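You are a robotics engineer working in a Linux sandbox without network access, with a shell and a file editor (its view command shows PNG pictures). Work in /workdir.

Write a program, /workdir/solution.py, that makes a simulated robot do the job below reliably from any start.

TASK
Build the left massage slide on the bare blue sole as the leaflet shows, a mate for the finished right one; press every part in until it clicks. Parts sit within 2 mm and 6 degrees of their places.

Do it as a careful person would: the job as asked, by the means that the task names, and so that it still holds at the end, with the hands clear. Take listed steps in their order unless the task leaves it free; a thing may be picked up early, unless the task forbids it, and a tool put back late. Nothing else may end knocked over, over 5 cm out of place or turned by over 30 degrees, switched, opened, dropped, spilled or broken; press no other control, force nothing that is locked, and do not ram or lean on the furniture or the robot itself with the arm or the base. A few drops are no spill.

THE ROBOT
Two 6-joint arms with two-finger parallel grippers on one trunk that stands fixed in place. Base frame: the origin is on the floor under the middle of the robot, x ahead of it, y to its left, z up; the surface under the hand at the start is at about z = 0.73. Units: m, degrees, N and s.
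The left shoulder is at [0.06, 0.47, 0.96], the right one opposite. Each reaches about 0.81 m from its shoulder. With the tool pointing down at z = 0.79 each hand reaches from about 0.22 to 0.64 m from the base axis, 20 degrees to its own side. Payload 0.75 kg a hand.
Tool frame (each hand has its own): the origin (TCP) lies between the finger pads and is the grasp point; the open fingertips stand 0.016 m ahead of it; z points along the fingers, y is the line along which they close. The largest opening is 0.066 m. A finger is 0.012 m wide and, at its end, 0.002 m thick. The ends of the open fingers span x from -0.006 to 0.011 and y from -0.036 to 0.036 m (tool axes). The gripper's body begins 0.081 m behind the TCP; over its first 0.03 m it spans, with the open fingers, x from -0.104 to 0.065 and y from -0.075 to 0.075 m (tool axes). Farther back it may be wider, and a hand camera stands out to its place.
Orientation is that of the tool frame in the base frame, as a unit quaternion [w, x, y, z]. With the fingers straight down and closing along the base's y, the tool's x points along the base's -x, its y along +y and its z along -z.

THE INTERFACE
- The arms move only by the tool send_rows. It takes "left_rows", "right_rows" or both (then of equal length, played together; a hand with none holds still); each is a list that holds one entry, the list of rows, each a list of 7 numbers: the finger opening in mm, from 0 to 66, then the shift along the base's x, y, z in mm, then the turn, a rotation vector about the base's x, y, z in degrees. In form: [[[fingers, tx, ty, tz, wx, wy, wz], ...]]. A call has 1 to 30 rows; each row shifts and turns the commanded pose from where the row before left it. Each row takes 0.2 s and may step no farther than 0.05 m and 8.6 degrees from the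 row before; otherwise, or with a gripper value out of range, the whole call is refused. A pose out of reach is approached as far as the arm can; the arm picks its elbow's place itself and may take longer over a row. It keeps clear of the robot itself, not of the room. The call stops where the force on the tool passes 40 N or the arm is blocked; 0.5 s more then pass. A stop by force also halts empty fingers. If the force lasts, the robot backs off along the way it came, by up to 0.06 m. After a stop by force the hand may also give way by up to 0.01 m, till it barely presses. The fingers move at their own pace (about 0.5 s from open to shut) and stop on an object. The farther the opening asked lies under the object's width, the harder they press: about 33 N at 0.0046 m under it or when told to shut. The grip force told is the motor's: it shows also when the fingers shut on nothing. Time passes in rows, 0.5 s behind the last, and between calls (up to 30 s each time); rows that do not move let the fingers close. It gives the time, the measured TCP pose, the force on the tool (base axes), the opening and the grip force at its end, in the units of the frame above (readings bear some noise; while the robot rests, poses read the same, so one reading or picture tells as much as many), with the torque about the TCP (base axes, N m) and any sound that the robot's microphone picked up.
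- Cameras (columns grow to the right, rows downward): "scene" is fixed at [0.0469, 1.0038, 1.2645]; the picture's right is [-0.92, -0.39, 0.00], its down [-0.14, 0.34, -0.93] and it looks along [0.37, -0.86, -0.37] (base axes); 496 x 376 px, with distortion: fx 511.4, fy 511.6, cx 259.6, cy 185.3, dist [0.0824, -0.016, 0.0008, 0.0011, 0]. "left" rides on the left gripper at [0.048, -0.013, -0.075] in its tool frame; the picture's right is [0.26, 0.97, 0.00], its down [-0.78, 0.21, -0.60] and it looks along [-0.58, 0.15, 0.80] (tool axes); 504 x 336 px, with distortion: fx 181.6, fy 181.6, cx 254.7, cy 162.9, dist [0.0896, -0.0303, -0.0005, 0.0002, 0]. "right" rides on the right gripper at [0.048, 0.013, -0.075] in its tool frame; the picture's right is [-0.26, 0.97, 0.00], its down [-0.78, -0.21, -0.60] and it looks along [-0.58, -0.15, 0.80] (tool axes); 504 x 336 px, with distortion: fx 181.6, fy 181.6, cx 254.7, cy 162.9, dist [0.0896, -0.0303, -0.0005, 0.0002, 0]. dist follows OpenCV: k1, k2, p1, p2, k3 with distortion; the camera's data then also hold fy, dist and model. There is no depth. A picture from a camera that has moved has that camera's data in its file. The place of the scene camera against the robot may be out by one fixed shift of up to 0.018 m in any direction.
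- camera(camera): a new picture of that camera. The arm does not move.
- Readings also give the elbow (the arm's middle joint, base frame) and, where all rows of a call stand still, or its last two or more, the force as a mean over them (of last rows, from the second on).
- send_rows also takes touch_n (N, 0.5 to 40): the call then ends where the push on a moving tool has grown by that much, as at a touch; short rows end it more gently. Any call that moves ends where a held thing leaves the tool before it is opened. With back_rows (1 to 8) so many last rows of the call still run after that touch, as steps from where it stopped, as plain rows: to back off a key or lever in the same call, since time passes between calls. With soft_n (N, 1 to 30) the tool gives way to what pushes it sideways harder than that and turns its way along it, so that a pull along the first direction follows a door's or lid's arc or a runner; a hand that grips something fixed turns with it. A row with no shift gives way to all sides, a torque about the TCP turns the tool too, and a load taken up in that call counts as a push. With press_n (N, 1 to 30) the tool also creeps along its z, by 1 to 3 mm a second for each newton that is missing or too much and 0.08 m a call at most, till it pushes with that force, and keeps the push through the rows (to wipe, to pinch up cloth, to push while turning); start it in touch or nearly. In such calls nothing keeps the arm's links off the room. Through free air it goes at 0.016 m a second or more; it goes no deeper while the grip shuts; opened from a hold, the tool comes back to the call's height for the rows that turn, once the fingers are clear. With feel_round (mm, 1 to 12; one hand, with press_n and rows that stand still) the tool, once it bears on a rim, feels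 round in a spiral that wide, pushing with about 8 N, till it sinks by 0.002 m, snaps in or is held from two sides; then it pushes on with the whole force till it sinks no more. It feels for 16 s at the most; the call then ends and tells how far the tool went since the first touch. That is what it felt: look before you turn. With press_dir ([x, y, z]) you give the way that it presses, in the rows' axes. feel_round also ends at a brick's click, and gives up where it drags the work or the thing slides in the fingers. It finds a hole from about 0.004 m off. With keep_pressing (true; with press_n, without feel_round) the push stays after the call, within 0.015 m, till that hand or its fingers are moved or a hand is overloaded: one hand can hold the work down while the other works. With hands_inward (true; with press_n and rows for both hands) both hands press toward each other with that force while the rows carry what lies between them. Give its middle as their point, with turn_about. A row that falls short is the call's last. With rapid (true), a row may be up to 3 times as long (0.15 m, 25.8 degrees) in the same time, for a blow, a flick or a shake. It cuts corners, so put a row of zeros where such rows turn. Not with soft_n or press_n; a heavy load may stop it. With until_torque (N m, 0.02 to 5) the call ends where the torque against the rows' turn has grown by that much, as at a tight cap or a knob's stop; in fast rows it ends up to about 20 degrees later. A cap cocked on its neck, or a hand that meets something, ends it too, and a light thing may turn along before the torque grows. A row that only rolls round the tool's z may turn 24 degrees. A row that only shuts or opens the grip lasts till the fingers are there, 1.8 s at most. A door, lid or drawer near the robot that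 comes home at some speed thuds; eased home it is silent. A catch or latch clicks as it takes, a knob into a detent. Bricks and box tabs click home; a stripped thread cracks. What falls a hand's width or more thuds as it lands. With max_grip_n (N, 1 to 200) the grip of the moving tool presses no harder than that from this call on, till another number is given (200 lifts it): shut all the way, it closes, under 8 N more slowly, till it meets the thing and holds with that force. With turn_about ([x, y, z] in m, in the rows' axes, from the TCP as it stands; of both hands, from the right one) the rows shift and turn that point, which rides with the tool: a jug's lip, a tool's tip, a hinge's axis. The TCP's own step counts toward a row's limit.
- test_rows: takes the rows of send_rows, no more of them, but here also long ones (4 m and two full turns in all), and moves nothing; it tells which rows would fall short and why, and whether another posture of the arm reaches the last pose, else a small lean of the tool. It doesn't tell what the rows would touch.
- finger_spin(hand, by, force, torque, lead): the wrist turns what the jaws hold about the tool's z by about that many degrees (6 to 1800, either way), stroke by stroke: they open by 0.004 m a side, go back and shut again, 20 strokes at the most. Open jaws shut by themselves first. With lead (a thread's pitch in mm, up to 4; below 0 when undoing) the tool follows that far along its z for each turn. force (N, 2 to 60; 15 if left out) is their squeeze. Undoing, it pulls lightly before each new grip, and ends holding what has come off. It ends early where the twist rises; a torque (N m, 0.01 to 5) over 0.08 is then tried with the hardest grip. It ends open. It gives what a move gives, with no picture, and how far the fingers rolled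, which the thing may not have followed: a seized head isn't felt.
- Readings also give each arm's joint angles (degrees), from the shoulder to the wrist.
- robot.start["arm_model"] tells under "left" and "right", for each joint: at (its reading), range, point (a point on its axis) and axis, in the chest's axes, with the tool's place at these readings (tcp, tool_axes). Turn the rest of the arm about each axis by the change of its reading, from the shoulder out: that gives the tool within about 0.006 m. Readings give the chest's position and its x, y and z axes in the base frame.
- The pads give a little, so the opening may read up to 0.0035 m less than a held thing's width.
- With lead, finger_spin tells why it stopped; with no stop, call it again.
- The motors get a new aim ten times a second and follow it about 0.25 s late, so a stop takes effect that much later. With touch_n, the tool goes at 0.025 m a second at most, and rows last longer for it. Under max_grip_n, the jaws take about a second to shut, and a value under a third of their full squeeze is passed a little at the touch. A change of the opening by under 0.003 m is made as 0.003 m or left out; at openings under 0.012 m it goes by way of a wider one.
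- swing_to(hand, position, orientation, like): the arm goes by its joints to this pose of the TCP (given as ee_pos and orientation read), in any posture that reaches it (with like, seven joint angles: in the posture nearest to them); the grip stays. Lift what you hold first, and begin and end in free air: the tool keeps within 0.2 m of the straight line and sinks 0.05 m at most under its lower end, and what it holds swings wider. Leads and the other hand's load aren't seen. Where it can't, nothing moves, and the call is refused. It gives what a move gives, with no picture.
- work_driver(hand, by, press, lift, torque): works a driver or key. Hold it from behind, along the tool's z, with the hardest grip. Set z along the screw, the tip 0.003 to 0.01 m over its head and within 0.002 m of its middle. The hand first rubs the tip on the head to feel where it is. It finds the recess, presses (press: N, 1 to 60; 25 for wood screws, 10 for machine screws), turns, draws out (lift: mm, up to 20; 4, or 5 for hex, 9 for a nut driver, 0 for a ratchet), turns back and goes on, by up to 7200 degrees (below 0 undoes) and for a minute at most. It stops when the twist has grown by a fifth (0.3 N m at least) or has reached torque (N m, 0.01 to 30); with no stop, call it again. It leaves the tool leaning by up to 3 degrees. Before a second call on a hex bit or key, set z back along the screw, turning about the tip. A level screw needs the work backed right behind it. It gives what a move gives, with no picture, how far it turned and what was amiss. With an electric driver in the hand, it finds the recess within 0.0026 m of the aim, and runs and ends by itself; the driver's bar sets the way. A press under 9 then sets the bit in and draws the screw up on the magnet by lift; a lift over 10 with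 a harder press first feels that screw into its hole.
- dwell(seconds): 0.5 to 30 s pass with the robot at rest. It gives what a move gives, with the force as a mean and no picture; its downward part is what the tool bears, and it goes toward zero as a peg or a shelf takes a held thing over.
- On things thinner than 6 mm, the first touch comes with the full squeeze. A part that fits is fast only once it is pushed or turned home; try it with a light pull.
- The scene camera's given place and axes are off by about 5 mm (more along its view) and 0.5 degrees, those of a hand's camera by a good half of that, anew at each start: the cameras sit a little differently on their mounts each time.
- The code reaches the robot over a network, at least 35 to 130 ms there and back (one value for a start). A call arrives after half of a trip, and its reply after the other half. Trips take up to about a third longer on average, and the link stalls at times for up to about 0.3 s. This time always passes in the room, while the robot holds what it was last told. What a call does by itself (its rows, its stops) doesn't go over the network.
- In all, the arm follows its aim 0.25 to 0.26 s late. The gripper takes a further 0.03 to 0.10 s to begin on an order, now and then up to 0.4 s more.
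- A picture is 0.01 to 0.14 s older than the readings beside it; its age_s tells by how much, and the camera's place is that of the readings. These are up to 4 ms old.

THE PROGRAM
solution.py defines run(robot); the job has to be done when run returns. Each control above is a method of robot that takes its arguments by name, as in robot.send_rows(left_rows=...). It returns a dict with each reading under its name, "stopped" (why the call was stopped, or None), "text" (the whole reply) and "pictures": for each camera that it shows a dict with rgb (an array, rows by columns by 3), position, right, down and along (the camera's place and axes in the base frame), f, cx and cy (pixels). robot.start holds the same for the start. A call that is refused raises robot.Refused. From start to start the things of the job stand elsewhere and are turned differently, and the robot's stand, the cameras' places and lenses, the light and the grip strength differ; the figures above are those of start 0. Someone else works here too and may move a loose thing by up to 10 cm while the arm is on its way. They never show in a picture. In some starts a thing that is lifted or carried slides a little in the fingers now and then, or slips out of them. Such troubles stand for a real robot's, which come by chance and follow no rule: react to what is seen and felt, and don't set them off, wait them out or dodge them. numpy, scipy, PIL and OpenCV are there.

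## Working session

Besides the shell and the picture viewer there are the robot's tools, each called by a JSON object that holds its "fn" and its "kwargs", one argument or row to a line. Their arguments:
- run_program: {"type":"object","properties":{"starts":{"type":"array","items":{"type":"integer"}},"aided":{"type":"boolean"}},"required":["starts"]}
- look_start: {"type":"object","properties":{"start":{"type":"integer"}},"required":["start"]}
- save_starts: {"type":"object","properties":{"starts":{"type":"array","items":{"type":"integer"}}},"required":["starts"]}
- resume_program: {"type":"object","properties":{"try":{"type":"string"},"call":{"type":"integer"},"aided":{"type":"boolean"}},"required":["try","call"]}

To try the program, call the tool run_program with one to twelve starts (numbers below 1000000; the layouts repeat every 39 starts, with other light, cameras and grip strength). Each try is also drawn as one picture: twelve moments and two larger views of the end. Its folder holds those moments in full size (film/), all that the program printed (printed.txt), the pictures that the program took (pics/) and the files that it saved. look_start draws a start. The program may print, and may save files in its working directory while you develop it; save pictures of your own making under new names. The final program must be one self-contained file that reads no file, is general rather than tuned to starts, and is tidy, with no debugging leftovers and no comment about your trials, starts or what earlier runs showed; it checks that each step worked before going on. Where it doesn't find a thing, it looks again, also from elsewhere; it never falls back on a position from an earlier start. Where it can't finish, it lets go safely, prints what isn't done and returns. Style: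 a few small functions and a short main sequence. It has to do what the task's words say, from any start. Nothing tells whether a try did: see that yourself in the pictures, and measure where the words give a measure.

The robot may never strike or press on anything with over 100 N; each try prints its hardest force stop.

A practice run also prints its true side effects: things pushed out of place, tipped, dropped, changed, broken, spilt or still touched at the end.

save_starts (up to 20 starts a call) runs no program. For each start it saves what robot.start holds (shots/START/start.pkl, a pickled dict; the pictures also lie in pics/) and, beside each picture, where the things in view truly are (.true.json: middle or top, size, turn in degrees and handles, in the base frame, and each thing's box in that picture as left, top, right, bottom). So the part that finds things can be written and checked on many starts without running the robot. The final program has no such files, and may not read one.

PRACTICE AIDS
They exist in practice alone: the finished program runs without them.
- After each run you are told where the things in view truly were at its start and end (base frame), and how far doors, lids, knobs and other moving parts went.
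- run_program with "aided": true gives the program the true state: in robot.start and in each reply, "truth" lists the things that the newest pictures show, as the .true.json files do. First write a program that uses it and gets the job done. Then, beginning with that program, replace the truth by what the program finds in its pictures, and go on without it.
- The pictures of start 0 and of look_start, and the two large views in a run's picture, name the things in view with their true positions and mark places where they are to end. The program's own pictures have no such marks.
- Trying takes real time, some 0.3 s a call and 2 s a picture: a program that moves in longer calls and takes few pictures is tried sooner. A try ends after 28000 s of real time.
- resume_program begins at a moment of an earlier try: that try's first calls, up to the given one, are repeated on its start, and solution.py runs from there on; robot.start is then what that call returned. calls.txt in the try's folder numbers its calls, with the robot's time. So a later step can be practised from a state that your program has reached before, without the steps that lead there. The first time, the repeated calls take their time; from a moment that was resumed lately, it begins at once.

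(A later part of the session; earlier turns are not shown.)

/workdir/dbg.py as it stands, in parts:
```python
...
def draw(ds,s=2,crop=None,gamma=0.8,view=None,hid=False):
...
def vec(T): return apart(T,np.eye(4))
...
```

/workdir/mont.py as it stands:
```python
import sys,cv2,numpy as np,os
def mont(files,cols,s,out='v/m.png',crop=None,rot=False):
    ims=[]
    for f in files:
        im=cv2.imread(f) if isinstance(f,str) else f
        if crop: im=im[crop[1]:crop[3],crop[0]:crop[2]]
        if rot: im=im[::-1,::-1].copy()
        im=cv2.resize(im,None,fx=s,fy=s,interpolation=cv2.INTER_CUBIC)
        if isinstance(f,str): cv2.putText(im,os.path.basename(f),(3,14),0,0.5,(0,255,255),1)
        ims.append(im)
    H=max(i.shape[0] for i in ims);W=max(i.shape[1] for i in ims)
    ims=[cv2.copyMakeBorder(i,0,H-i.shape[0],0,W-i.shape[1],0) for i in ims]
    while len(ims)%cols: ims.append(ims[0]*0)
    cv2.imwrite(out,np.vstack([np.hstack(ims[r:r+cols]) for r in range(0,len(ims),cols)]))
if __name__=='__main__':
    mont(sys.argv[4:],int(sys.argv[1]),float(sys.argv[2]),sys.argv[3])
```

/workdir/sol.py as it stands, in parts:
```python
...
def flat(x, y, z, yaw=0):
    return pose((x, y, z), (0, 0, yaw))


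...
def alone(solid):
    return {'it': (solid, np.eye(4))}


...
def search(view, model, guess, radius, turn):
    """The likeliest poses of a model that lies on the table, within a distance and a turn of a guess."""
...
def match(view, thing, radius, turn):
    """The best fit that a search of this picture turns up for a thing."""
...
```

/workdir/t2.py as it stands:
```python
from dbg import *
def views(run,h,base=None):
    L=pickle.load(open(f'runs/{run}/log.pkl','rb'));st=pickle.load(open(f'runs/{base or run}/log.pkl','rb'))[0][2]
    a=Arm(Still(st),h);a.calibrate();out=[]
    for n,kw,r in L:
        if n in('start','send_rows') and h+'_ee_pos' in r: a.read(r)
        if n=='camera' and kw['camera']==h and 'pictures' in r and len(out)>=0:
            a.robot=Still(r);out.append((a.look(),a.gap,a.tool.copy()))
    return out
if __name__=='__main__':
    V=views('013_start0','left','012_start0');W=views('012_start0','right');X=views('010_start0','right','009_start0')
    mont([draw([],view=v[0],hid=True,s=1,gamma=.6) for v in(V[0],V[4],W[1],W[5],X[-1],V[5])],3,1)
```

{"fn": "run_program", "kwargs": {
  "starts": [58,46,59,52,66,44,75,61]
}}

```text
start 58: the program ran to its end; ended at 1055 s after 659 calls; force stops 0; side effects: none; picture: runs/024_start58/film.png
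truly, at the start (base frame, m): bare blue sole middle [0.463, -0.123, 0.74], turned 173.0 degrees; heel cushion middle [0.657, -0.349, 0.74], turned 158.0 degrees; arch pad middle [0.634, 0.269, 0.743], turned -160.0 degrees; toe ridge middle [0.661, 0.151, 0.742], turned -160.0 degrees; red massage stud middle [0.486, 0.237, 0.743], turned -160.0 degrees; yellow massage stud middle [0.533, 0.254, 0.743], turned -160.0 degrees; red massage stud middle [0.503, 0.19, 0.743], turned -160.0 degrees; yellow massage stud middle [0.55, 0.207, 0.743], turned -160.0 degrees; green massage stud middle [0.58, 0.271, 0.743], turned -160.0 degrees; yellow massage stud middle [0.567, 0.16, 0.743], turned -160.0 degrees; green massage stud middle [0.597, 0.224, 0.743], turned -160.0 degrees; red massage stud middle [0.52, 0.143, 0.743], turned -160.0 degrees; green massage stud middle [0.614, 0.177, 0.743], turned -160.0 degrees; low slide strap middle [0.523, -0.335, 0.756], turned -177.0 degrees; tall slide strap middle [0.44, -0.39, 0.764], turned 180.0 degrees; flower charm middle [0.536, 0.096, 0.742], turned -160.0 degrees
truly, at the end (base frame, m): bare blue sole middle [0.466, -0.124, 0.74], turned 173.0 degrees; heel cushion middle [0.478, -0.031, 0.749], turned -176.0 degrees; arch pad middle [0.452, -0.1, 0.752], turned 172.0 degrees; toe ridge middle [0.45, -0.226, 0.751], turned -7.0 degrees; red massage stud middle [0.489, -0.105, 0.751], turned -28.0 degrees; yellow massage stud middle [0.433, -0.162, 0.751], turned -96.0 degrees; red massage stud middle [0.429, -0.193, 0.751], turned -95.0 degrees; yellow massage stud middle [0.488, -0.17, 0.751], turned -56.0 degrees; green massage stud middle [0.46, -0.166, 0.751], turned -73.0 degrees; yellow massage stud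 middle [0.456, -0.197, 0.751], turned -106.0 degrees; green massage stud middle [0.492, -0.075, 0.751], turned -38.0 degrees; red massage stud middle [0.484, -0.2, 0.751], turned -77.0 degrees; low slide strap middle [0.458, -0.184, 0.767], turned -8.0 degrees; tall slide strap middle [0.464, -0.138, 0.774], turned -8.0 degrees; flower charm middle [0.457, -0.184, 0.794], turned 175.0 degrees; star charm middle [0.463, -0.138, 0.809], turned 172.0 degrees
done 16 real 1934

start 46: the program ran to its end; ended at 1115 s after 665 calls; force stops 0; side effects: none; picture: runs/024_start46/film.png
truly, at the start (base frame, m): bare blue sole middle [0.474, -0.086, 0.74], turned -154.0 degrees; heel cushion middle [0.623, -0.289, 0.74], turned -168.0 degrees; arch pad middle [0.587, 0.252, 0.743], turned 168.0 degrees; toe ridge middle [0.548, 0.138, 0.742], turned 168.0 degrees; red massage stud middle [0.444, 0.302, 0.743], turned 168.0 degrees; yellow massage stud middle [0.493, 0.292, 0.743], turned 168.0 degrees; red massage stud middle [0.434, 0.253, 0.743], turned 168.0 degrees; yellow massage stud middle [0.483, 0.243, 0.743], turned 168.0 degrees; green massage stud middle [0.542, 0.282, 0.743], turned 168.0 degrees; yellow massage stud middle [0.473, 0.194, 0.743], turned 168.0 degrees; green massage stud middle [0.532, 0.233, 0.743], turned 168.0 degrees; red massage stud middle [0.424, 0.204, 0.743], turned 168.0 degrees; green massage stud middle [0.522, 0.184, 0.743], turned 168.0 degrees; low slide strap middle [0.511, -0.292, 0.756], turned -152.0 degrees; tall slide strap middle [0.531, -0.428, 0.764], turned 157.0 degrees; flower charm middle [0.413, 0.155, 0.742], turned 168.0 degrees
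truly, at the end (base frame, m): bare blue sole middle [0.475, -0.089, 0.74], turned -154.0 degrees; heel cushion middle [0.435, -0.004, 0.749], turned -120.0 degrees; arch pad middle [0.451, -0.076, 0.752], turned -154.0 degrees; red massage stud middle [0.484, -0.06, 0.751], turned 166.0 degrees; yellow massage stud middle [0.468, -0.138, 0.751], turned -114.0 degrees; yellow massage stud middle [0.519, -0.114, 0.751], turned -173.0 degrees; green massage stud middle [0.494, -0.126, 0.751], turned -162.0 degrees; yellow massage stud middle [0.507, -0.154, 0.751], turned -144.0 degrees; green massage stud middle [0.471, -0.033, 0.751], turned -157.0 degrees; red massage stud middle [0.532, -0.142, 0.751], turned 176.0 degrees; green massage stud middle [0.497, -0.087, 0.751], turned -155.0 degrees; low slide strap middle [0.501, -0.143, 0.767], turned 25.0 degrees; tall slide strap middle [0.481, -0.101, 0.774], turned 25.0 degrees; flower charm middle [0.501, -0.143, 0.794], turned -155.0 degrees; star charm middle [0.48, -0.102, 0.809], turned -154.0 degrees; figure three type middle [0.552, 0.414, 0.753], turned -90.0 degrees
done 16 real 1985

start 59: the program ran to its end; ended at 846 s after 542 calls; force stops 0; side effects: massage mate was pushed out of place; picture: runs/024_start59/film.png
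truly, at the start (base frame, m): bare blue sole middle [0.476, -0.112, 0.74], turned 162.0 degrees; heel cushion middle [0.66, -0.316, 0.74], turned -168.0 degrees; arch pad middle [0.674, 0.21, 0.743], turned 161.0 degrees; toe ridge middle [0.621, 0.101, 0.742], turned 161.0 degrees; red massage stud middle [0.539, 0.277, 0.743], turned 161.0 degrees; yellow massage stud middle [0.586, 0.261, 0.743], turned 161.0 degrees; red massage stud middle [0.522, 0.23, 0.743], turned 161.0 degrees; yellow massage stud middle [0.57, 0.214, 0.743], turned 161.0 degrees; green massage stud middle [0.633, 0.245, 0.743], turned 161.0 degrees; yellow massage stud middle [0.553, 0.167, 0.743], turned 161.0 degrees; green massage stud middle [0.617, 0.198, 0.743], turned 161.0 degrees; red massage stud middle [0.506, 0.183, 0.743], turned 161.0 degrees; green massage stud middle [0.601, 0.15, 0.743], turned 161.0 degrees; low slide strap middle [0.393, -0.306, 0.756], turned 155.0 degrees; tall slide strap middle [0.554, -0.327, 0.764], turned 146.0 degrees; flower charm middle [0.489, 0.136, 0.742], turned 161.0 degrees
truly, at the end (base frame, m): bare blue sole middle [0.405, -0.032, 0.74], turned 86.0 degrees; heel cushion middle [0.499, -0.038, 0.749], turned 150.0 degrees; arch pad middle [0.428, -0.017, 0.752], turned 86.0 degrees; toe ridge middle [0.302, -0.022, 0.751], turned 86.0 degrees; red massage stud middle [0.426, -0.054, 0.751], turned -174.0 degrees; yellow massage stud middle [0.365, -0.001, 0.751], turned 127.0 degrees; red massage stud middle [0.334, 0.001, 0.751], turned 146.0 degrees; yellow massage stud middle [0.361, -0.057, 0.751], turned 178.0 degrees; green massage stud middle [0.363, -0.029, 0.751], turned 135.0 degrees; yellow massage stud middle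 [0.332, -0.027, 0.751], turned 159.0 degrees; green massage stud middle [0.456, -0.056, 0.751], turned -174.0 degrees; red massage stud middle [0.33, -0.055, 0.751], turned 174.0 degrees; green massage stud middle [0.396, -0.052, 0.751], turned 126.0 degrees; low slide strap middle [0.354, -0.357, 0.747], turned 157.0 degrees; tall slide strap middle [0.554, -0.327, 0.764], turned 146.0 degrees; type case middle [0.515, 0.49, 0.735], turned -90.0 degrees
  trouble: the low strap is not where it was
  trouble: the low strap is not to be found
  trouble: the low strap is not to be found
  trouble: the low strap is not to be found
  trouble: the low strap is not where it was
  trouble: the low strap is not where it was
FAILED Trouble('the low strap is not where it was')
done 12 real 1533

start 52: the program ran to its end; ended at 1074 s after 651 calls; force stops 0; side effects: none; picture: runs/024_start52/film.png
truly, at the start (base frame, m): bare blue sole middle [0.454, -0.13, 0.74], turned -177.0 degrees; heel cushion middle [0.695, -0.297, 0.74], turned -176.0 degrees; arch pad middle [0.532, 0.269, 0.743], turned -144.0 degrees; toe ridge middle [0.591, 0.164, 0.742], turned -144.0 degrees; red massage stud middle [0.399, 0.197, 0.743], turned -144.0 degrees; yellow massage stud middle [0.439, 0.226, 0.743], turned -144.0 degrees; red massage stud middle [0.428, 0.156, 0.743], turned -144.0 degrees; yellow massage stud middle [0.469, 0.186, 0.743], turned -144.0 degrees; green massage stud middle [0.48, 0.256, 0.743], turned -144.0 degrees; yellow massage stud middle [0.498, 0.146, 0.743], turned -144.0 degrees; green massage stud middle [0.509, 0.216, 0.743], turned -144.0 degrees; red massage stud middle [0.458, 0.116, 0.743], turned -144.0 degrees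; green massage stud middle [0.539, 0.175, 0.743], turned -144.0 degrees; low slide strap middle [0.53, -0.361, 0.756], turned -179.0 degrees; tall slide strap middle [0.589, -0.442, 0.764], turned 175.0 degrees; flower charm middle [0.487, 0.075, 0.742], turned -144.0 degrees
truly, at the end (base frame, m): bare blue sole middle [0.456, -0.145, 0.74], turned -178.0 degrees; heel cushion middle [0.453, -0.051, 0.749], turned 180.0 degrees; arch pad middle [0.438, -0.123, 0.752], turned -179.0 degrees; toe ridge middle [0.457, -0.248, 0.751], turned 2.0 degrees; red massage stud middle [0.475, -0.122, 0.751], turned 31.0 degrees; yellow massage stud middle [0.43, -0.188, 0.751], turned -68.0 degrees; yellow massage stud middle [0.486, -0.186, 0.751], turned 0.0 degrees; green massage stud middle [0.458, -0.187, 0.751], turned -37.0 degrees; yellow massage stud middle [0.459, -0.218, 0.751], turned -77.0 degrees; green massage stud middle [0.474, -0.092, 0.751], turned -9.0 degrees; red massage stud middle [0.487, -0.217, 0.751], turned -28.0 degrees; green massage stud middle [0.476, -0.152, 0.751], turned -28.0 degrees; low slide strap middle [0.458, -0.205, 0.767], turned 1.0 degrees; tall slide strap middle [0.457, -0.159, 0.774], turned 2.0 degrees; flower charm middle [0.457, -0.205, 0.794], turned -178.0 degrees; star charm middle [0.456, -0.159, 0.809], turned -178.0 degrees
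done 16 real 1989

start 66: the program ran to its end; ended at 1082 s after 705 calls; force stops 0; side effects: none; picture: runs/024_start66/film.png
truly, at the start (base frame, m): bare blue sole middle [0.477, -0.151, 0.74], turned 159.0 degrees; heel cushion middle [0.661, -0.294, 0.74], turned -150.0 degrees; arch pad middle [0.648, 0.207, 0.743], turned 175.0 degrees; toe ridge middle [0.623, 0.089, 0.742], turned 175.0 degrees; red massage stud middle [0.501, 0.24, 0.743], turned 175.0 degrees; yellow massage stud middle [0.551, 0.236, 0.743], turned 175.0 degrees; red massage stud middle [0.496, 0.19, 0.743], turned 175.0 degrees; yellow massage stud middle [0.546, 0.186, 0.743], turned 175.0 degrees; green massage stud middle [0.6, 0.231, 0.743], turned 175.0 degrees; yellow massage stud middle [0.542, 0.136, 0.743], turned 175.0 degrees; green massage stud middle [0.596, 0.182, 0.743], turned 175.0 degrees; red massage stud middle [0.492, 0.14, 0.743], turned 175.0 degrees; green massage stud middle [0.592, 0.132, 0.743], turned 175.0 degrees; low slide strap middle [0.417, -0.356, 0.756], turned -151.0 degrees; tall slide strap middle [0.615, -0.401, 0.764], turned 151.0 degrees; flower charm middle [0.487, 0.091, 0.742], turned 175.0 degrees
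truly, at the end (base frame, m): bare blue sole middle [0.471, -0.129, 0.74], turned 157.0 degrees; heel cushion middle [0.508, -0.043, 0.749], turned -136.0 degrees; arch pad middle [0.464, -0.102, 0.752], turned 156.0 degrees; toe ridge middle [0.427, -0.223, 0.751], turned 157.0 degrees; red massage stud middle [0.498, -0.117, 0.751], turned 136.0 degrees; yellow massage stud middle [0.428, -0.157, 0.751], turned -153.0 degrees; red massage stud middle [0.416, -0.185, 0.751], turned -153.0 degrees; yellow massage stud middle [0.48, -0.179, 0.751], turned 168.0 degrees; green massage stud middle [0.454, -0.168, 0.751], turned -157.0 degrees; green massage stud middle [0.51, -0.089, 0.751], turned 157.0 degrees; red massage stud middle [0.468, -0.207, 0.751], turned 157.0 degrees; green massage stud middle [0.486, -0.144, 0.751], turned -143.0 degrees; low slide strap middle [0.447, -0.184, 0.767], turned -23.0 degrees; tall slide strap middle [0.465, -0.142, 0.774], turned -23.0 degrees; flower charm middle [0.446, -0.184, 0.794], turned 158.0 degrees; star charm middle [0.464, -0.142, 0.81], turned 164.0 degrees
  trouble: the tall strap is not where it was
  trouble: the tall strap is not to be found
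done 16 real 2066

start 44: the program ran to its end; ended at 1125 s after 684 calls; force stops 0; side effects: none; picture: runs/024_start44/film.png
truly, at the start (base frame, m): bare blue sole middle [0.451, -0.142, 0.74], turned -152.0 degrees; heel cushion middle [0.637, -0.337, 0.74], turned 161.0 degrees; arch pad middle [0.508, 0.231, 0.743], turned 175.0 degrees; toe ridge middle [0.483, 0.113, 0.742], turned 175.0 degrees; red massage stud middle [0.36, 0.263, 0.743], turned 175.0 degrees; yellow massage stud middle [0.41, 0.259, 0.743], turned 175.0 degrees; red massage stud middle [0.356, 0.213, 0.743], turned 175.0 degrees; yellow massage stud middle [0.406, 0.209, 0.743], turned 175.0 degrees; green massage stud middle [0.46, 0.255, 0.743], turned 175.0 degrees; yellow massage stud middle [0.402, 0.159, 0.743], turned 175.0 degrees; green massage stud middle [0.456, 0.205, 0.743], turned 175.0 degrees; red massage stud middle [0.352, 0.163, 0.743], turned 175.0 degrees; green massage stud middle [0.451, 0.155, 0.743], turned 175.0 degrees; low slide strap middle [0.524, -0.33, 0.756], turned -174.0 degrees; tall slide strap middle [0.473, -0.462, 0.764], turned -172.0 degrees; flower charm middle [0.347, 0.114, 0.742], turned 175.0 degrees
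truly, at the end (base frame, m): bare blue sole middle [0.447, -0.152, 0.74], turned -153.0 degrees; heel cushion middle [0.405, -0.069, 0.749], turned -159.0 degrees; arch pad middle [0.422, -0.141, 0.752], turned 27.0 degrees; toe ridge middle [0.492, -0.245, 0.751], turned -152.0 degrees; red massage stud middle [0.455, -0.124, 0.751], turned 167.0 degrees; yellow massage stud middle [0.442, -0.203, 0.751], turned 166.0 degrees; red massage stud middle [0.456, -0.23, 0.751], turned 163.0 degrees; yellow massage stud middle [0.492, -0.177, 0.751], turned 177.0 degrees; green massage stud middle [0.467, -0.19, 0.751], turned 178.0 degrees; yellow massage stud middle [0.481, -0.217, 0.751], turned -23.0 degrees; green massage stud middle [0.442, -0.097, 0.751], turned 175.0 degrees; red massage stud middle [0.506, -0.205, 0.751], turned 17.0 degrees; green massage stud middle [0.469, -0.15, 0.751], turned -149.0 degrees; low slide strap middle [0.475, -0.206, 0.767], turned 26.0 degrees; tall slide strap middle [0.454, -0.165, 0.774], turned 27.0 degrees; flower charm middle [0.474, -0.206, 0.794], turned -154.0 degrees
done 16 real 2108

start 75: the program ran to its end; ended at 1326 s after 979 calls; force stops 0; side effects: massage arch is still touched; picture: runs/024_start75/film.png
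truly, at the start (base frame, m): bare blue sole middle [0.465, -0.078, 0.74], turned 177.0 degrees; heel cushion middle [0.69, -0.307, 0.74], turned 161.0 degrees; arch pad middle [0.515, 0.26, 0.743], turned -175.0 degrees; toe ridge middle [0.51, 0.139, 0.742], turned -175.0 degrees; red massage stud middle [0.364, 0.268, 0.743], turned -175.0 degrees; yellow massage stud middle [0.414, 0.272, 0.743], turned -175.0 degrees; red massage stud middle [0.368, 0.218, 0.743], turned -175.0 degrees; yellow massage stud middle [0.418, 0.222, 0.743], turned -175.0 degrees; green massage stud middle [0.464, 0.276, 0.743], turned -175.0 degrees; yellow massage stud middle [0.422, 0.172, 0.743], turned -175.0 degrees; green massage stud middle [0.468, 0.226, 0.743], turned -175.0 degrees; red massage stud middle [0.372, 0.168, 0.743], turned -175.0 degrees; green massage stud middle [0.472, 0.176, 0.743], turned -175.0 degrees; low slide strap middle [0.509, -0.285, 0.756], turned 158.0 degrees; tall slide strap middle [0.573, -0.364, 0.764], turned -172.0 degrees; flower charm middle [0.375, 0.118, 0.742], turned -175.0 degrees
truly, at the end (base frame, m): bare blue sole middle [0.414, -0.061, 0.74], turned 89.0 degrees; heel cushion middle [0.508, -0.062, 0.749], turned 111.0 degrees; arch pad middle [0.436, -0.047, 0.779], turned -80.0 degrees; toe ridge middle [0.311, -0.056, 0.751], turned 89.0 degrees; red massage stud middle [0.363, 0.267, 0.743], turned -175.0 degrees; yellow massage stud middle [0.413, 0.272, 0.743], turned -175.0 degrees; red massage stud middle [0.368, 0.218, 0.743], turned -175.0 degrees; yellow massage stud middle [0.417, 0.222, 0.743], turned -175.0 degrees; green massage stud middle [0.463, 0.276, 0.743], turned -175.0 degrees; yellow massage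 stud middle [0.422, 0.172, 0.743], turned -175.0 degrees; green massage stud middle [0.467, 0.226, 0.743], turned -175.0 degrees; red massage stud middle [0.372, 0.168, 0.743], turned -175.0 degrees; green massage stud middle [0.471, 0.176, 0.743], turned -175.0 degrees; low slide strap middle [0.509, -0.285, 0.756], turned 158.0 degrees; tall slide strap middle [0.573, -0.364, 0.764], turned -172.0 degrees; flower charm middle [0.375, 0.118, 0.742], turned -175.0 degrees
  trouble: the arch pad does not go in
  trouble: the arch pad does not go in
  trouble: the arch pad does not go in
  trouble: the arch pad does not go in
  trouble: the arch pad does not go in
  trouble: the arch pad does not go in
FAILED Trouble('the arch pad does not go in')
done 2 real 2361

start 61: the program ran to its end; ended at 1136 s after 846 calls; force stops 0; side effects: massage ridge is still touched; picture: runs/024_start61/film.png
truly, at the start (base frame, m): bare blue sole middle [0.473, -0.108, 0.74], turned -152.0 degrees; heel cushion middle [0.559, -0.316, 0.74], turned 164.0 degrees; arch pad middle [0.604, 0.283, 0.743], turned -163.0 degrees; toe ridge middle [0.625, 0.164, 0.742], turned -163.0 degrees; red massage stud middle [0.455, 0.258, 0.743], turned -163.0 degrees; yellow massage stud middle [0.503, 0.273, 0.743], turned -163.0 degrees; red massage stud middle [0.47, 0.21, 0.743], turned -163.0 degrees; yellow massage stud middle [0.518, 0.225, 0.743], turned -163.0 degrees; green massage stud middle [0.551, 0.287, 0.743], turned -163.0 degrees; yellow massage stud middle [0.532, 0.177, 0.743], turned -163.0 degrees; green massage stud middle [0.565, 0.24, 0.743], turned -163.0 degrees; red massage stud middle [0.484, 0.162, 0.743], turned -163.0 degrees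; green massage stud middle [0.58, 0.192, 0.743], turned -163.0 degrees; low slide strap middle [0.396, -0.33, 0.756], turned 177.0 degrees; tall slide strap middle [0.466, -0.424, 0.764], turned 144.0 degrees; flower charm middle [0.498, 0.114, 0.742], turned -163.0 degrees
truly, at the end (base frame, m): bare blue sole middle [0.405, -0.042, 0.74], turned 90.0 degrees; heel cushion middle [0.499, -0.041, 0.749], turned 124.0 degrees; arch pad middle [0.604, 0.283, 0.743], turned -163.0 degrees; toe ridge middle [0.303, -0.039, 0.782], turned -100.0 degrees; red massage stud middle [0.454, 0.258, 0.743], turned -163.0 degrees; yellow massage stud middle [0.502, 0.273, 0.743], turned -163.0 degrees; red massage stud middle [0.469, 0.21, 0.743], turned -163.0 degrees; yellow massage stud middle [0.517, 0.225, 0.743], turned -163.0 degrees; green massage stud middle [0.55, 0.288, 0.743], turned -163.0 degrees; yellow massage stud middle [0.532, 0.177, 0.743], turned -163.0 degrees; green massage stud middle [0.565, 0.24, 0.743], turned -163.0 degrees; red massage stud middle [0.484, 0.163, 0.743], turned -163.0 degrees; green massage stud middle [0.579, 0.192, 0.743], turned -163.0 degrees; low slide strap middle [0.396, -0.33, 0.756], turned 177.0 degrees; tall slide strap middle [0.466, -0.424, 0.764], turned 144.0 degrees; flower charm middle [0.498, 0.115, 0.742], turned -163.0 degrees
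  trouble: the toe ridge does not go in
  trouble: the toe ridge does not go in
  trouble: the toe ridge does not go in
  trouble: the toe ridge does not go in
  trouble: the toe ridge does not go in
  trouble: the toe ridge does not go in
FAILED Trouble('the toe ridge does not go in')
done 1 real 2036
```

```bash
cd /workdir; grep -n -A16 'plan arch' runs/024_start75/log.txt | cut -c1-330 | head -19; echo; grep -n -A16 'plan toe' runs/024_start61/log.txt | cut -c1-330| head -19; grep -c STOPPED runs/024_*/log.txt
```

```text
66:plan arch pad w 54 tilt 20 q 20.9 55.7 60.1 11.6 80.8 -155.6
67-    follow err -0.7 -1.0 4.2 -0.2 3.2 0.5 tcp 509.2 255.0 832.7 F1  q 20.5 51.7 54.3 12.8 93.2 -153.3
68-  see board 422.2 212.8 740.5 7.8 -1.4 0.9 d31 [0.97 n990]
69-  see board 421.5 212.5 740.2 7.9 -1.5 1.0 d32 [0.95 n910]
70-  see board 421.3 213.0 740.2 7.9 -1.5 0.9 d33 [0.94 n888]
71-    nudge tcp 517.8 256.6 765.9 F2 | tcp 517.3 257.0 762.4 F2 
72-    grip 0 gap 52.5 tcp 517.2 257.0 761.9 F3 
73-  see board 421.5 213.3 740.1 7.9 -1.5 0.8 d34 [0.93 n783]
74-  see sole 410.2 -53.1 755.9 -87.6 0.4 1.9 d35 [0.73 n114] [0.91 n671] rel -4.2 3.7 45.9 -3.5 3.3 -178.1 | slip -1.1 0.1 -1.0 -0.2 -2.4 2.0
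75-  see sole 410.7 -52.5 756.0 -87.5 0.5 2.0 d36 [0.57 n114] [0.88 n563] rel 2.3 3.2 21.7 -0.4 0.7 -179.9 | slip -1.1 0.1 -0.8 -0.0 -2.3 1.9
76-  see sole 410.8 -51.8 755.8 -87.4 0.4 2.0 d37 [0.57 n114] [0.85 n529] rel -1.1 1.2 11.8 -0.5 -0.2 179.8 | slip -1.1 -0.0 -0.9 0.1 -1.9 1.7
77-    nudge -1.6 0.3 11.9 F1 | -0.6 0.3 10.8 F1 | -0.6 0.3 10.6 F2 | 1.4 -0.1 9.3 F3 | 0.7 0.1 9.2 F1 | 0.2 0.5 9.1 F2 | 0.7 -1.1 9.1 F3 | 0.2 -0.5 8.7 F3 | 0.1 -0.6 8.7 F4 | 0.2 -0.5 8.7 F3 | 0.2 -0.5 8.6 F5 | 0.4 -0.4 8.4 F7 
78-  see sole 411.0 -54.0 756.3 -87.6 0.5 2.1 d38 [0.63 n114] [0.90 n613] rel -1.2 1.0 27.7 -0.3 0.6 -179.7 | slip -1.2 0.2 -1.3 -0.2 -2.2 1.9
79-  see sole 411.2 -53.9 755.7 -87.7 0.5 2.0 d39 [0.67 n114] [0.89 n596] rel 0.2 1.0 26.6 -0.4 0.5 -179.6 | slip -1.1 0.2 -1.1 -0.2 -2.4 2.1
80-  see sole 411.3 -54.0 755.8 -87.5 0.4 2.1 d40 [0.61 n114] [0.86 n541] rel 1.0 -0.8 17.4 -0.6 0.7 180.0 | slip -1.1 0.1 -0.9 -0.1 -2.4 2.0
81-    nudge -0.9 1.1 13.1 F2 | -0.5 0.4 11.2 F2 | -0.7 0.5 10.9 F2 | -0.8 0.4 10.0 F2 | 0.4 -1.1 10.0 F5 | -0.8 0.3 9.7 F2 | -0.8 0.2 9.7 F7 
82-  see sole 411.5 -55.1 756.4 -87.6 0.4 2.2 d41 [0.80 n113] [0.90 n619] rel 0.5 -1.6 33.4 -0.1 -0.4 -179.7 | slip -1.0 0.1 -0.9 -0.2 -2.9 2.4

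49:plan toe ridge w 52 tilt 35 q 20.5 59.4 56.9 38.2 47.7 -75.2
50-  see board 518.8 225.4 745.1 16.6 0.7 1.1 d22 [0.95 n384]
51-  see board 519.4 225.9 745.1 16.6 0.6 1.3 d23 [0.91 n426]
52-  see board 519.3 226.1 744.9 16.7 0.5 1.4 d24 [0.89 n411]
53-    nudge tcp 625.7 170.7 768.6 F2 | tcp 625.4 170.8 766.7 F3 | tcp 624.1 170.4 763.6 F3 
54-    grip 0 gap 50.5 tcp 625.0 170.8 763.3 F3 
55-  see board 519.6 226.6 744.6 16.5 0.6 1.6 d25 [0.86 n333]
56-    follow err 0.3 1.3 7.1 3.2 -0.8 -0.3 -3.0 2.8 57.2 F2  q 77.2 50.8 64.4 -42.3 66.3 95.1
57-  see sole 417.5 -45.8 747.4 -87.9 1.2 -0.7 d26 [0.97 n119] [0.88 n559] rel -3.2 -4.3 51.4 7.5 -7.7 177.6 | slip -0.2 1.3 -0.5 -0.6 -1.6 -0.9
58-  see sole 417.7 -46.6 748.1 -87.8 1.5 -0.4 d27 [0.97 n119] [0.92 n573] rel -1.3 3.2 23.4 -0.4 0.6 -179.3 | slip -0.2 1.2 -0.5 -0.7 -1.7 -1.0
59-  see sole 417.9 -46.8 748.1 -87.9 1.4 -0.6 d28 [0.97 n120] [0.92 n538] rel -1.2 -0.2 15.3 -0.1 -0.8 -179.4 | slip -0.2 1.6 -0.3 -0.4 -1.7 -0.9
60-    nudge -0.1 -0.4 12.2 F1 | -0.2 -0.3 11.3 F2 | -0.4 -0.3 11.0 F2 | -0.6 -0.5 8.9 F4 | -0.2 0.4 8.6 F4 | 0.6 0.3 8.4 F5 | 0.9 0.4 8.4 F7 
61-  see sole 417.5 -45.8 748.2 -87.6 1.4 -0.6 d29 [0.97 n119] [0.93 n563] rel 0.7 -0.1 28.3 -0.5 -0.1 179.4 | slip -0.2 1.3 -0.5 -0.8 -1.7 -0.9
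62-  see sole 417.2 -46.2 748.1 -87.7 1.5 -0.5 d30 [0.98 n119] [0.92 n568] rel -0.2 0.2 27.2 0.2 -0.0 -179.6 | slip -0.2 1.2 -0.5 -0.7 -1.7 -1.0
63-  see sole 417.5 -46.4 748.0 -87.7 1.5 -0.5 d31 [1.00 n119] [0.92 n551] rel 0.1 0.4 17.4 0.6 0.2 -179.9 | slip -0.2 1.2 -0.5 -0.7 -1.6 -0.9
64-    nudge 0.0 0.5 14.6 F3 | -2.3 -0.6 9.9 F2 | -0.1 -0.9 9.5 F2 | 0.4 -0.9 9.4 F2 | 0.5 0.4 9.7 F2 | 0.7 0.3 9.4 F2 | -0.8 0.2 8.4 F3 | 0.1 0.2 8.2 F6 | 0.2 0.2 8.2 F6 | 1.2 0.2 8.2 F7 
65-  see sole 417.1 -46.4 747.9 -87.0 1.5 -0.5 d32 [0.97 n119] [0.92 n567] rel -0.3 -0.3 28.5 -0.3 -0.0 178.9 | slip -0.2 1.2 -0.5 -0.7 -1.7 -1.0
runs/024_start44/log.txt:0
runs/024_start46/log.txt:0
runs/024_start52/log.txt:0
runs/024_start58/log.txt:0
runs/024_start59/log.txt:0
runs/024_start61/log.txt:0
runs/024_start66/log.txt:0
runs/024_start75/log.txt:0
```

```bash
cd /workdir; python - <<'E'
from mont import mont
import glob
f=lambda s,n:glob.glob(f'runs/024_start{s}/d{n:03d}*')[0]
mont([f(75,33),f(75,34),f(75,37),f(61,24),f(61,25),f(61,28)],3,1,crop=(270,140,730,480))
E
```

```text
(no output)
```

View /workdir/v/m.png

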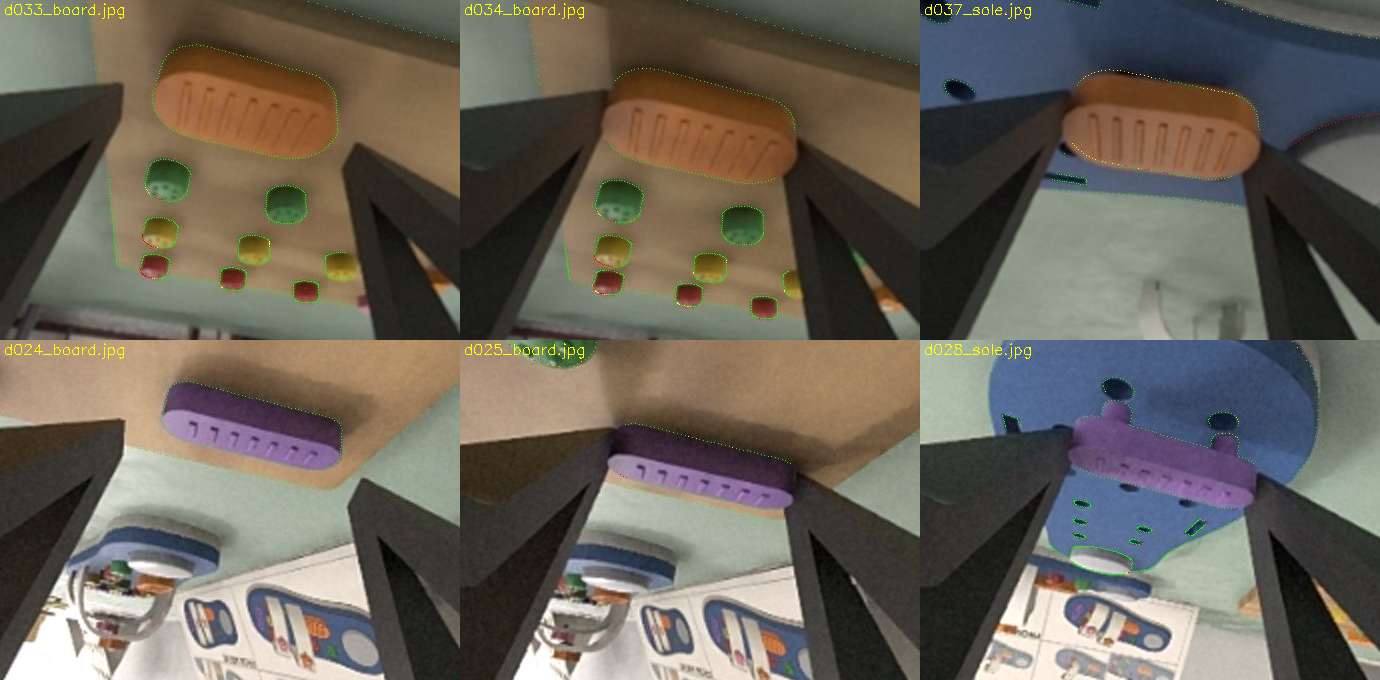

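```bash
cd /workdir; cat > tab.py <<'E'
import sys,re,glob
import numpy as np
def parts(f):
    cur=None
    for l in open(f):
        if l.startswith('plan'):
            m=re.match(r'plan (.*) w (\d+) tilt (\d+) q (.*)',l)
            if cur and cur['tries']: yield cur
            cur=dict(name=m[1],w=int(m[2]),tilt=int(m[3]),q=m[4],tries=0,nudges=0,slip=[],sup=[],sole=[],F=None,z=None,done='')
        elif cur:
            if '| slip' in l:
                cur['slip'].append([float(x) for x in l.split('| slip')[1].split()[:6]]);s=re.findall(r'\[(\S+) n',l)
                if len(s)>1: cur['sup'].append(float(s[0]));cur['sole'].append(float(s[-1]))
            elif l.startswith('    nudge') and 'tcp' not in l: cur['tries']+=1;cur['nudges']+=l.count('|')+1
            elif 'snap' in l:
                m=re.search(r'(\S+) (\S+) (\S+) F(\d+) heard',l);cur['F']=m and m[4];cur['z']=m and m.groups()[:3]
            elif l.startswith(('DONE','NOCLICK')): cur['done']=l.split()[0][0]+l.split()[-1]
    if cur and cur['tries']: yield cur
if __name__=='__main__':
  for f in sorted(glob.glob(f'runs/{sys.argv[1]}*/log.txt')):
    print(f)
    for p in parts(f):
        s=np.array(p['slip'])
        if len(sys.argv)>2 or p['tries']>1 or abs(s[:,:3]).max()>1.3 or abs(s[:,3:]).max()>1.2 or min(p['sup']+[1])<.6 or p['w']>50:
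            print('  ',p['name'][:20],p['w'],p['tilt'],'tries',p['tries'],p['nudges'],'sup',p['sup'][:3],'slip',s[0].tolist(),s[2].tolist(),p['z'],p['F'],p['done'])
E
python tab.py 024 | tr -d "',"
```

```text
runs/024_start44/log.txt
   heel cushion 48 15 tries 1 11 sup [0.76 0.96 0.94] slip [-0.1 -0.1 0.0 0.2 -0.0 -0.1] [-0.9 -0.6 1.7 0.1 1.2 -0.0] (-2.5 -0.9 -0.4) 21 D0.96
   red stud at -28 -75 17 10 tries 2 19 sup [0.97 0.93 0.97] slip [-0.8 -0.1 -1.0 -0.0 -0.1 0.0] [-0.8 -0.0 0.1 0.0 0.0 0.0] (-0.5 -0.4 -0.3) 17 D0.93
   yellow stud at 28 - 17 20 tries 1 13 sup [0.65 0.56 0.82] slip [0.3 0.0 -0.4 0.3 -0.2 0.0] [0.4 -0.0 -0.4 0.3 -0.3 0.0] (-1.2 0.4 -0.5) 20 D0.93
   star 24 20 tries 2 19 sup [0.94 0.85 0.89] slip [-0.6 0.1 0.5 0.3 0.2 -1.1] [-0.5 0.1 0.5 0.3 0.3 -1.2] (-2.0 -0.2 -0.9) 17 D0.9
runs/024_start46/log.txt
   arch pad 54 20 tries 1 7 sup [0.95 0.95] slip [0.3 -0.9 -0.7 0.1 -0.0 0.1] [0.3 -0.8 -0.6 -0.1 -0.2 -0.3] (1.4 1.9 0.1) 19 D0.97
   green stud at 0 -44 17 15 tries 2 17 sup [0.68 0.62 0.82] slip [0.5 0.6 -0.3 0.1 -0.1 0.0] [0.5 0.6 -0.0 0.2 -0.2 -0.0] (-2.9 0.4 -0.1) 17 D0.93
   green stud at 20 50 17 25 tries 2 24 sup [0.78 0.77 1.0] slip [0.3 0.1 0.0 0.2 -0.3 -0.0] [0.5 0.3 -0.1 0.2 -0.4 0.0] (-1.6 0.1 -0.9) 18 D0.93
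runs/024_start52/log.txt
   heel cushion 48 30 tries 1 11 sup [0.95 0.76 0.8] slip [0.1 0.0 -0.3 0.4 -0.6 0.1] [-1.4 -0.6 1.2 -0.7 0.8 -0.3] (-3.9 -1.4 -0.7) 20 D0.85
   toe ridge 52 20 tries 1 16 sup [0.97 0.97 0.97] slip [-0.5 0.3 0.6 -0.9 0.3 0.3] [-0.7 0.6 0.9 -0.9 0.5 0.2] (-0.6 0.1 1.3) 19 D0.9
   arch pad 54 25 tries 1 8 sup [0.7 0.75 0.72] slip [0.3 -0.7 -0.8 0.8 -0.4 -0.0] [0.3 -0.5 -0.5 0.0 -0.5 -0.3] (-1.1 1.5 -0.5) 19 D0.95
runs/024_start58/log.txt
   heel cushion 48 20 tries 1 15 sup [0.75 0.86 0.89] slip [0.0 -0.1 0.4 -0.0 -0.4 -0.1] [-1.1 -0.9 1.9 -0.6 0.4 -0.1] (-3.1 -2.5 -0.7) 24 D0.95
   toe ridge 52 40 tries 1 9 sup [0.94 0.96] slip [0.7 -0.6 -0.3 -0.1 0.2 0.2] [0.6 -0.2 -0.1 -0.4 -0.0 0.2] (-1.6 -1.4 0.5) 18 D0.69
   arch pad 54 30 tries 1 9 sup [0.63 0.66 0.63] slip [-0.2 -1.1 -0.5 -0.0 0.2 0.0] [-0.1 -1.4 -0.8 0.0 0.1 0.1] (-0.8 1.7 -0.4) 18 D0.96
   star 24 35 tries 1 12 sup [0.48 0.48 0.48] slip [0.3 0.4 0.3 0.1 -0.3 -0.0] [0.3 0.4 0.3 0.1 -0.3 -0.0] (-0.3 -0.4 -0.8) 18 D0.52
runs/024_start59/log.txt
   toe ridge 15 30 tries 1 10 sup [0.58 0.65] slip [-0.2 -0.3 0.2 -0.3 -0.2 0.1] [0.1 -0.3 -0.1 -0.3 -0.3 -0.0] (-0.9 -1.4 0.4) 18 D0.68
   arch pad 54 35 tries 1 10 sup [0.66 0.73] slip [-0.2 -1.3 -0.7 0.3 -0.3 -0.1] [-0.3 -1.2 -0.7 0.5 -0.3 -0.1] (-0.9 0.9 -0.4) 18 D0.95
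runs/024_start61/log.txt
   toe ridge 52 35 tries 48 457 sup [0.97 0.97 0.97] slip [-0.2 1.3 -0.5 -0.6 -1.6 -0.9] [-0.2 1.6 -0.3 -0.4 -1.7 -0.9] None None 
runs/024_start66/log.txt
   heel cushion 48 25 tries 1 9 sup [0.73 0.59 0.92] slip [-0.2 0.4 0.5 -1.1 -0.2 -0.1] [-0.8 1.7 1.6 -0.0 0.3 0.2] (0.7 -1.7 -0.3) 16 D0.89
   toe ridge 15 35 tries 3 33 sup [0.81 0.7 0.73] slip [0.7 0.4 -0.5 -0.2 0.2 -0.1] [1.4 0.6 -1.1 -0.2 0.2 -0.0] (-0.4 0.9 -0.6) 20 D0.7
   arch pad 54 30 tries 2 23 sup [0.81 0.82 0.8] slip [1.0 -0.4 -0.4 -0.2 0.1 0.3] [1.0 -0.6 -0.6 -0.3 -0.0 0.1] (0.3 1.6 -0.7) 16 D0.97
   tall strap 34 15 tries 1 9 sup [0.68 0.94 0.46] slip [0.0 1.0 -4.6 0.7 -0.2 0.3] [0.4 0.3 -6.0 0.4 1.4 -0.7] (0.7 0.1 1.5) 23 D0.86
   star 24 25 tries 1 12 sup [0.42 0.45 0.44] slip [-0.1 0.8 0.0 0.1 -0.1 0.1] [-0.1 0.7 0.0 0.0 -0.2 0.2] (-0.9 1.3 -0.8) 18 D0.8
runs/024_start75/log.txt
   arch pad 54 20 tries 48 550 sup [0.73 0.57 0.57] slip [-1.1 0.1 -1.0 -0.2 -2.4 2.0] [-1.1 -0.0 -0.9 0.1 -1.9 1.7] None None 
```

```bash
cd /workdir; cat > z5.py <<'E'
from t2 import *
ims=[]
for s,part,i0,B in((75,PADS[1],12,flat(421.5,213.3,740.1,7.9)),(61,PADS[0],4,flat(519.6,226.6,744.6,16.5))):
    V=views(f'024_start{s}','left');V=V[1:] if 0 else V
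    w=pickle.load(open(f'runs/024_start{s}/cp{4 if s==75 else 3}.pkl','rb'))
    i0=[i for i,v in enumerate(V) if 49<v[1]<53.5][0]
    T,a=fit(V[i0][0],B,w[3].model,reaches=WIDE);G=inv(V[i0][2])@T@part.rest
    print(s,i0,len(V),'tool in part',vec(inv(G)))
    for i in (0,1,2,3,6,12,30,100):
        v,gap,tool=V[i0+i];out=[]
        for yaw in (-8,0,8):
            T,a=fit(v,tool@G@flat(0,0,0,yaw),alone(part.solid),(1,2,2,8,1,8),(8,6,4,3,2));d=DEBUG[-1]
            out.append((np.mean(np.minimum(np.where(d['seen'],d['r'],9)**2,2)),vec(inv(tool@G)@T),d))
        c,e,d=min(out,key=lambda o:o[0]);print(i,round(gap,1),round(c,2),e,d['sd'])
        if i in(1,3,100): ims.append(draw(d,s=3,crop=(170,90,330,200)))
mont(ims,3,1)
E
python z5.py
```

```text
75 13 158 tool in part [  -0.11   -1.3    19.87 -116.39  116.6    20.85]
0 52.5 0.03 [-0.39  0.15  0.06  0.03 -0.09 -0.43] [0.21 0.44 0.39 0.96 0.84 1.08]
1 52.2 0.16 [-0.33  0.34 -0.84 -0.83  0.13  8.77] [0.19 0.47 0.4  1.   0.84 1.1 ]
2 52.2 0.18 [-0.41  0.29 -0.66  1.03  0.09  8.47] [0.19 0.45 0.38 1.05 0.86 1.11]
3 52.2 0.17 [-0.36  0.33 -0.69  1.29 -0.04  8.51] [0.22 0.44 0.39 1.05 0.85 1.08]
6 52.2 0.22 [-0.44  0.37 -0.71  1.24 -0.35  7.88] [0.25 0.41 0.38 1.09 0.84 1.09]
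12 52.2 0.21 [-0.28  0.29 -0.66  0.4   0.09  9.16] [0.19 0.45 0.39 1.05 0.87 1.14]
30 52.1 0.27 [-0.36  0.31 -0.62  0.84  0.13  9.03] [0.19 0.46 0.38 1.08 0.87 1.12]
100 51.9 0.37 [ 0.25 -0.05  0.31 -3.33  0.15 12.09] [0.29 0.52 0.46 0.99 0.84 1.16]
61 5 150 tool in part [ -0.11   6.15  18.17 107.06 107.42 -34.16]
0 50.5 0.76 [ 0.06  0.18  0.19 -0.13  0.15 -0.33] [0.6  1.29 0.64 1.97 0.9  1.9 ]
1 50.5 0.1 [-0.06  1.25 -0.48 -1.55 -0.79 -2.72] [0.19 0.49 0.28 0.99 0.74 1.35]
2 50.5 0.13 [-0.12  1.15 -0.51 -1.74 -0.95 -2.68] [0.19 0.5  0.29 1.01 0.76 1.36]
3 50.5 0.13 [-0.02  1.53 -0.3  -1.16 -0.67 -3.21] [0.19 0.52 0.3  1.02 0.76 1.4 ]
6 50.5 0.11 [-0.07  1.08 -0.56 -1.83 -0.96 -2.42] [0.2  0.53 0.3  1.03 0.77 1.4 ]
12 50.5 0.11 [-0.08  1.05 -0.54 -1.7  -0.97 -2.65] [0.19 0.53 0.3  1.05 0.76 1.39]
30 50.5 0.09 [-0.18  1.06 -0.51 -1.13 -0.87 -2.53] [0.19 0.51 0.29 1.   0.75 1.38]
100 50.2 0.12 [-0.15  0.99 -0.37 -0.38 -0.75 -7.28] [0.18 0.51 0.29 0.97 0.73 1.3 ]
```

View /workdir/v/m.png

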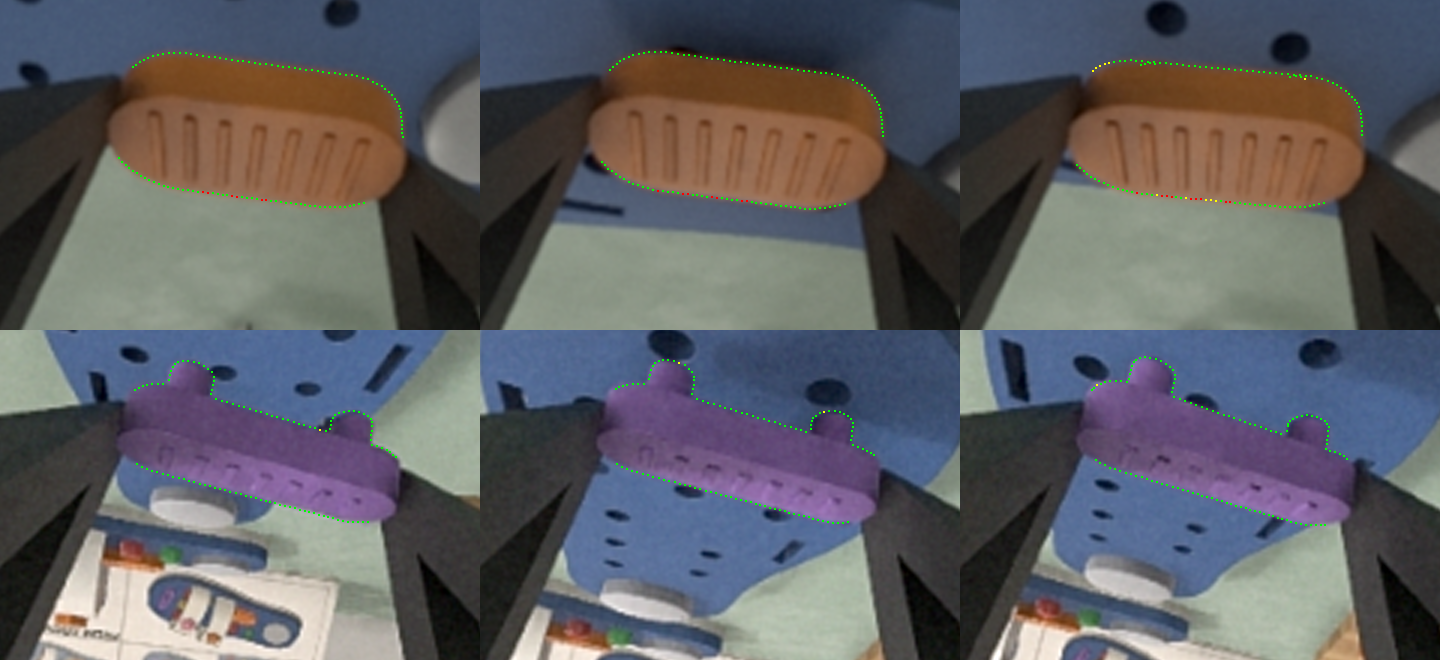

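```bash
cd /workdir; grep -A40 '== step 15' runs/024_start59/log.txt | cut -c1-200 | head -22; echo; grep -A40 '== step 16' runs/024_start66/log.txt | cut -c1-200 | head -24; head -8 runs/024_start59/log.txt
```

```text
== step 15 after call 486 real 1370 {'camera': 150, 'send_rows': 1174}
plan low strap w 34 tilt 0 q 25.2 24.6 110.9 -0.0 44.4 50.9
  see low strap 391.5 -295.9 740.1 -24.7 0.8 -3.1 d110 [0.97 n399]
  match low strap 0.0 391.5 -295.9 740.1 -24.7 0.8 -3.1 d111 [0.10 n298]
  see low strap 391.5 -295.9 740.1 -24.7 0.8 -3.1 None
  trouble: the low strap is not where it was
  match low strap 0.53 365.5 -363.6 746.3 -5.5 2.7 11.3 d112 [0.53 n670]
  match low strap 0.41 568.6 -292.0 744.8 31.9 -3.1 11.0 d113 [0.41 n457]
  match low strap 0.49 365.8 -365.9 741.3 0.5 -1.0 3.2 d114 [0.49 n620]
  match low strap 0.0 391.5 -295.9 740.1 -24.7 0.8 -3.1 d115 [0.57 n303]
  match low strap 0.69 365.3 -375.2 748.3 -14.9 -0.2 2.4 d116 [0.69 n698]
  match low strap 0.48 558.2 -310.9 746.7 77.4 3.8 -0.2 d117 [0.78 n544]
  trouble: the low strap is not to be found
  match low strap 0.55 365.4 -365.7 746.3 -6.1 3.0 10.5 d118 [0.55 n657]
  match low strap 0.4 565.7 -294.5 748.5 31.5 -3.1 11.7 d119 [0.40 n468]
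  match low strap 0.49 365.6 -365.1 741.2 -0.2 -1.0 3.2 d120 [0.49 n614]
  match low strap 0.13 549.3 -279.2 748.0 31.0 1.7 3.4 d121 [0.60 n328]
  match low strap 0.7 365.9 -373.6 747.5 -14.8 -0.8 1.6 d122 [0.71 n703]
  match low strap 0.48 563.3 -313.0 745.4 62.8 2.7 -2.3 d123 [0.82 n556]
  trouble: the low strap is not to be found
  match low strap 0.53 365.6 -365.3 746.3 -6.1 2.2 10.1 d124 [0.53 n658]
  match low strap 0.36 566.2 -291.4 745.7 34.9 -2.7 9.3 d125 [0.36 n503]

== step 16 after call 561 real 1611 {'camera': 173, 'send_rows': 1387}
plan tall strap w 34 tilt 10 q 9.4 48.1 63.6 -7.9 61.3 47.6
  match tall strap 0.43 616.1 -394.8 735.9 -34.6 -1.4 -1.9 d129 [0.47 n374]
  see tall strap 623.1 -400.6 739.0 -34.7 0.0 0.0 None
  trouble: the tall strap is not where it was
  match tall strap 0.68 627.6 -403.2 750.4 -34.4 2.8 -1.0 d130 [0.68 n827]
  match tall strap 0.27 752.1 -273.3 744.7 23.2 3.1 3.1 d131 [0.35 n500]
  match tall strap 0.1 765.6 -393.6 741.6 60.8 -0.5 -0.0 d132 [0.28 n271]
  match tall strap 0.59 622.3 -397.4 746.8 -34.2 1.3 -2.4 d133 [0.60 n727]
  match tall strap 0.12 780.9 -377.6 741.2 60.4 2.2 -1.6 d134 [0.30 n413]
  match tall strap 0.58 617.1 -393.5 742.3 -34.4 -1.2 -2.5 d135 [0.59 n510]
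  trouble: the tall strap is not to be found
  match tall strap 0.15 777.8 -381.9 741.9 -104.3 3.0 -0.8 d136 [0.32 n396]
  match tall strap 0.85 624.6 -392.5 748.0 -34.4 -0.2 -1.6 d137 [0.85 n689]
  found 624.6 -392.5 739.0 -34.4 0.0 0.0
plan tall strap w 34 tilt 15 q 11.6 46.3 67.9 -13.0 56.0 52.4
  see tall strap 615.3 -394.0 735.7 -34.4 -1.5 -3.2 d138 [0.89 n363]
  see tall strap 616.3 -397.0 738.3 -34.9 -2.8 -2.8 d139 [0.76 n425]
  see tall strap 615.7 -398.3 737.9 -34.5 -1.3 -4.3 d140 [0.94 n474]
    nudge tcp 614.0 -403.8 805.5 F2 | tcp 615.0 -403.5 805.3 F2 | tcp 614.7 -403.5 804.3 F2 
    grip 0 gap 32.8 tcp 614.7 -403.4 804.2 F3 
  see tall strap 615.9 -399.0 738.2 -34.7 -1.0 -3.7 d141 [0.93 n324]
  see sole 389.5 -33.7 756.6 -92.9 2.6 -2.4 d142 [0.68 n300] [0.81 n832] rel 1.4 -4.2 43.3 -1.2 -3.9 -179.2 | slip 0.0 1.0 -4.6 0.7 -0.2 0.3
  see sole 390.0 -33.8 756.1 -93.0 2.5 -2.7 d143 [0.94 n305] [0.95 n810] rel 2.2 -1.5 26.2 -0.5 -0.0 180.0 | slip 0.0 1.0 -5.0 0.8 -0.4 0.2
== step 0 after call 2 real 3 {'camera': 3}
  match sole 0.99 468.1 -87.6 755.4 -16.3 -0.2 -3.5 d1 [0.99 n932]
  found 468.1 -87.6 750.0 -16.3 0.0 0.0
  match low strap 0.78 410.1 -302.5 744.5 -25.7 0.4 -1.0 d2 [0.79 n522]
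  found 410.1 -302.5 739.0 -25.7 0.0 0.0
  match tall strap 0.88 568.5 -327.2 754.4 -33.6 -2.0 -0.5 d3 [0.89 n815]
  found 568.5 -327.2 739.0 -33.6 0.0 0.0
== step 1 after call 9 real 24 {'camera': 7, 'send_rows': 13}
```

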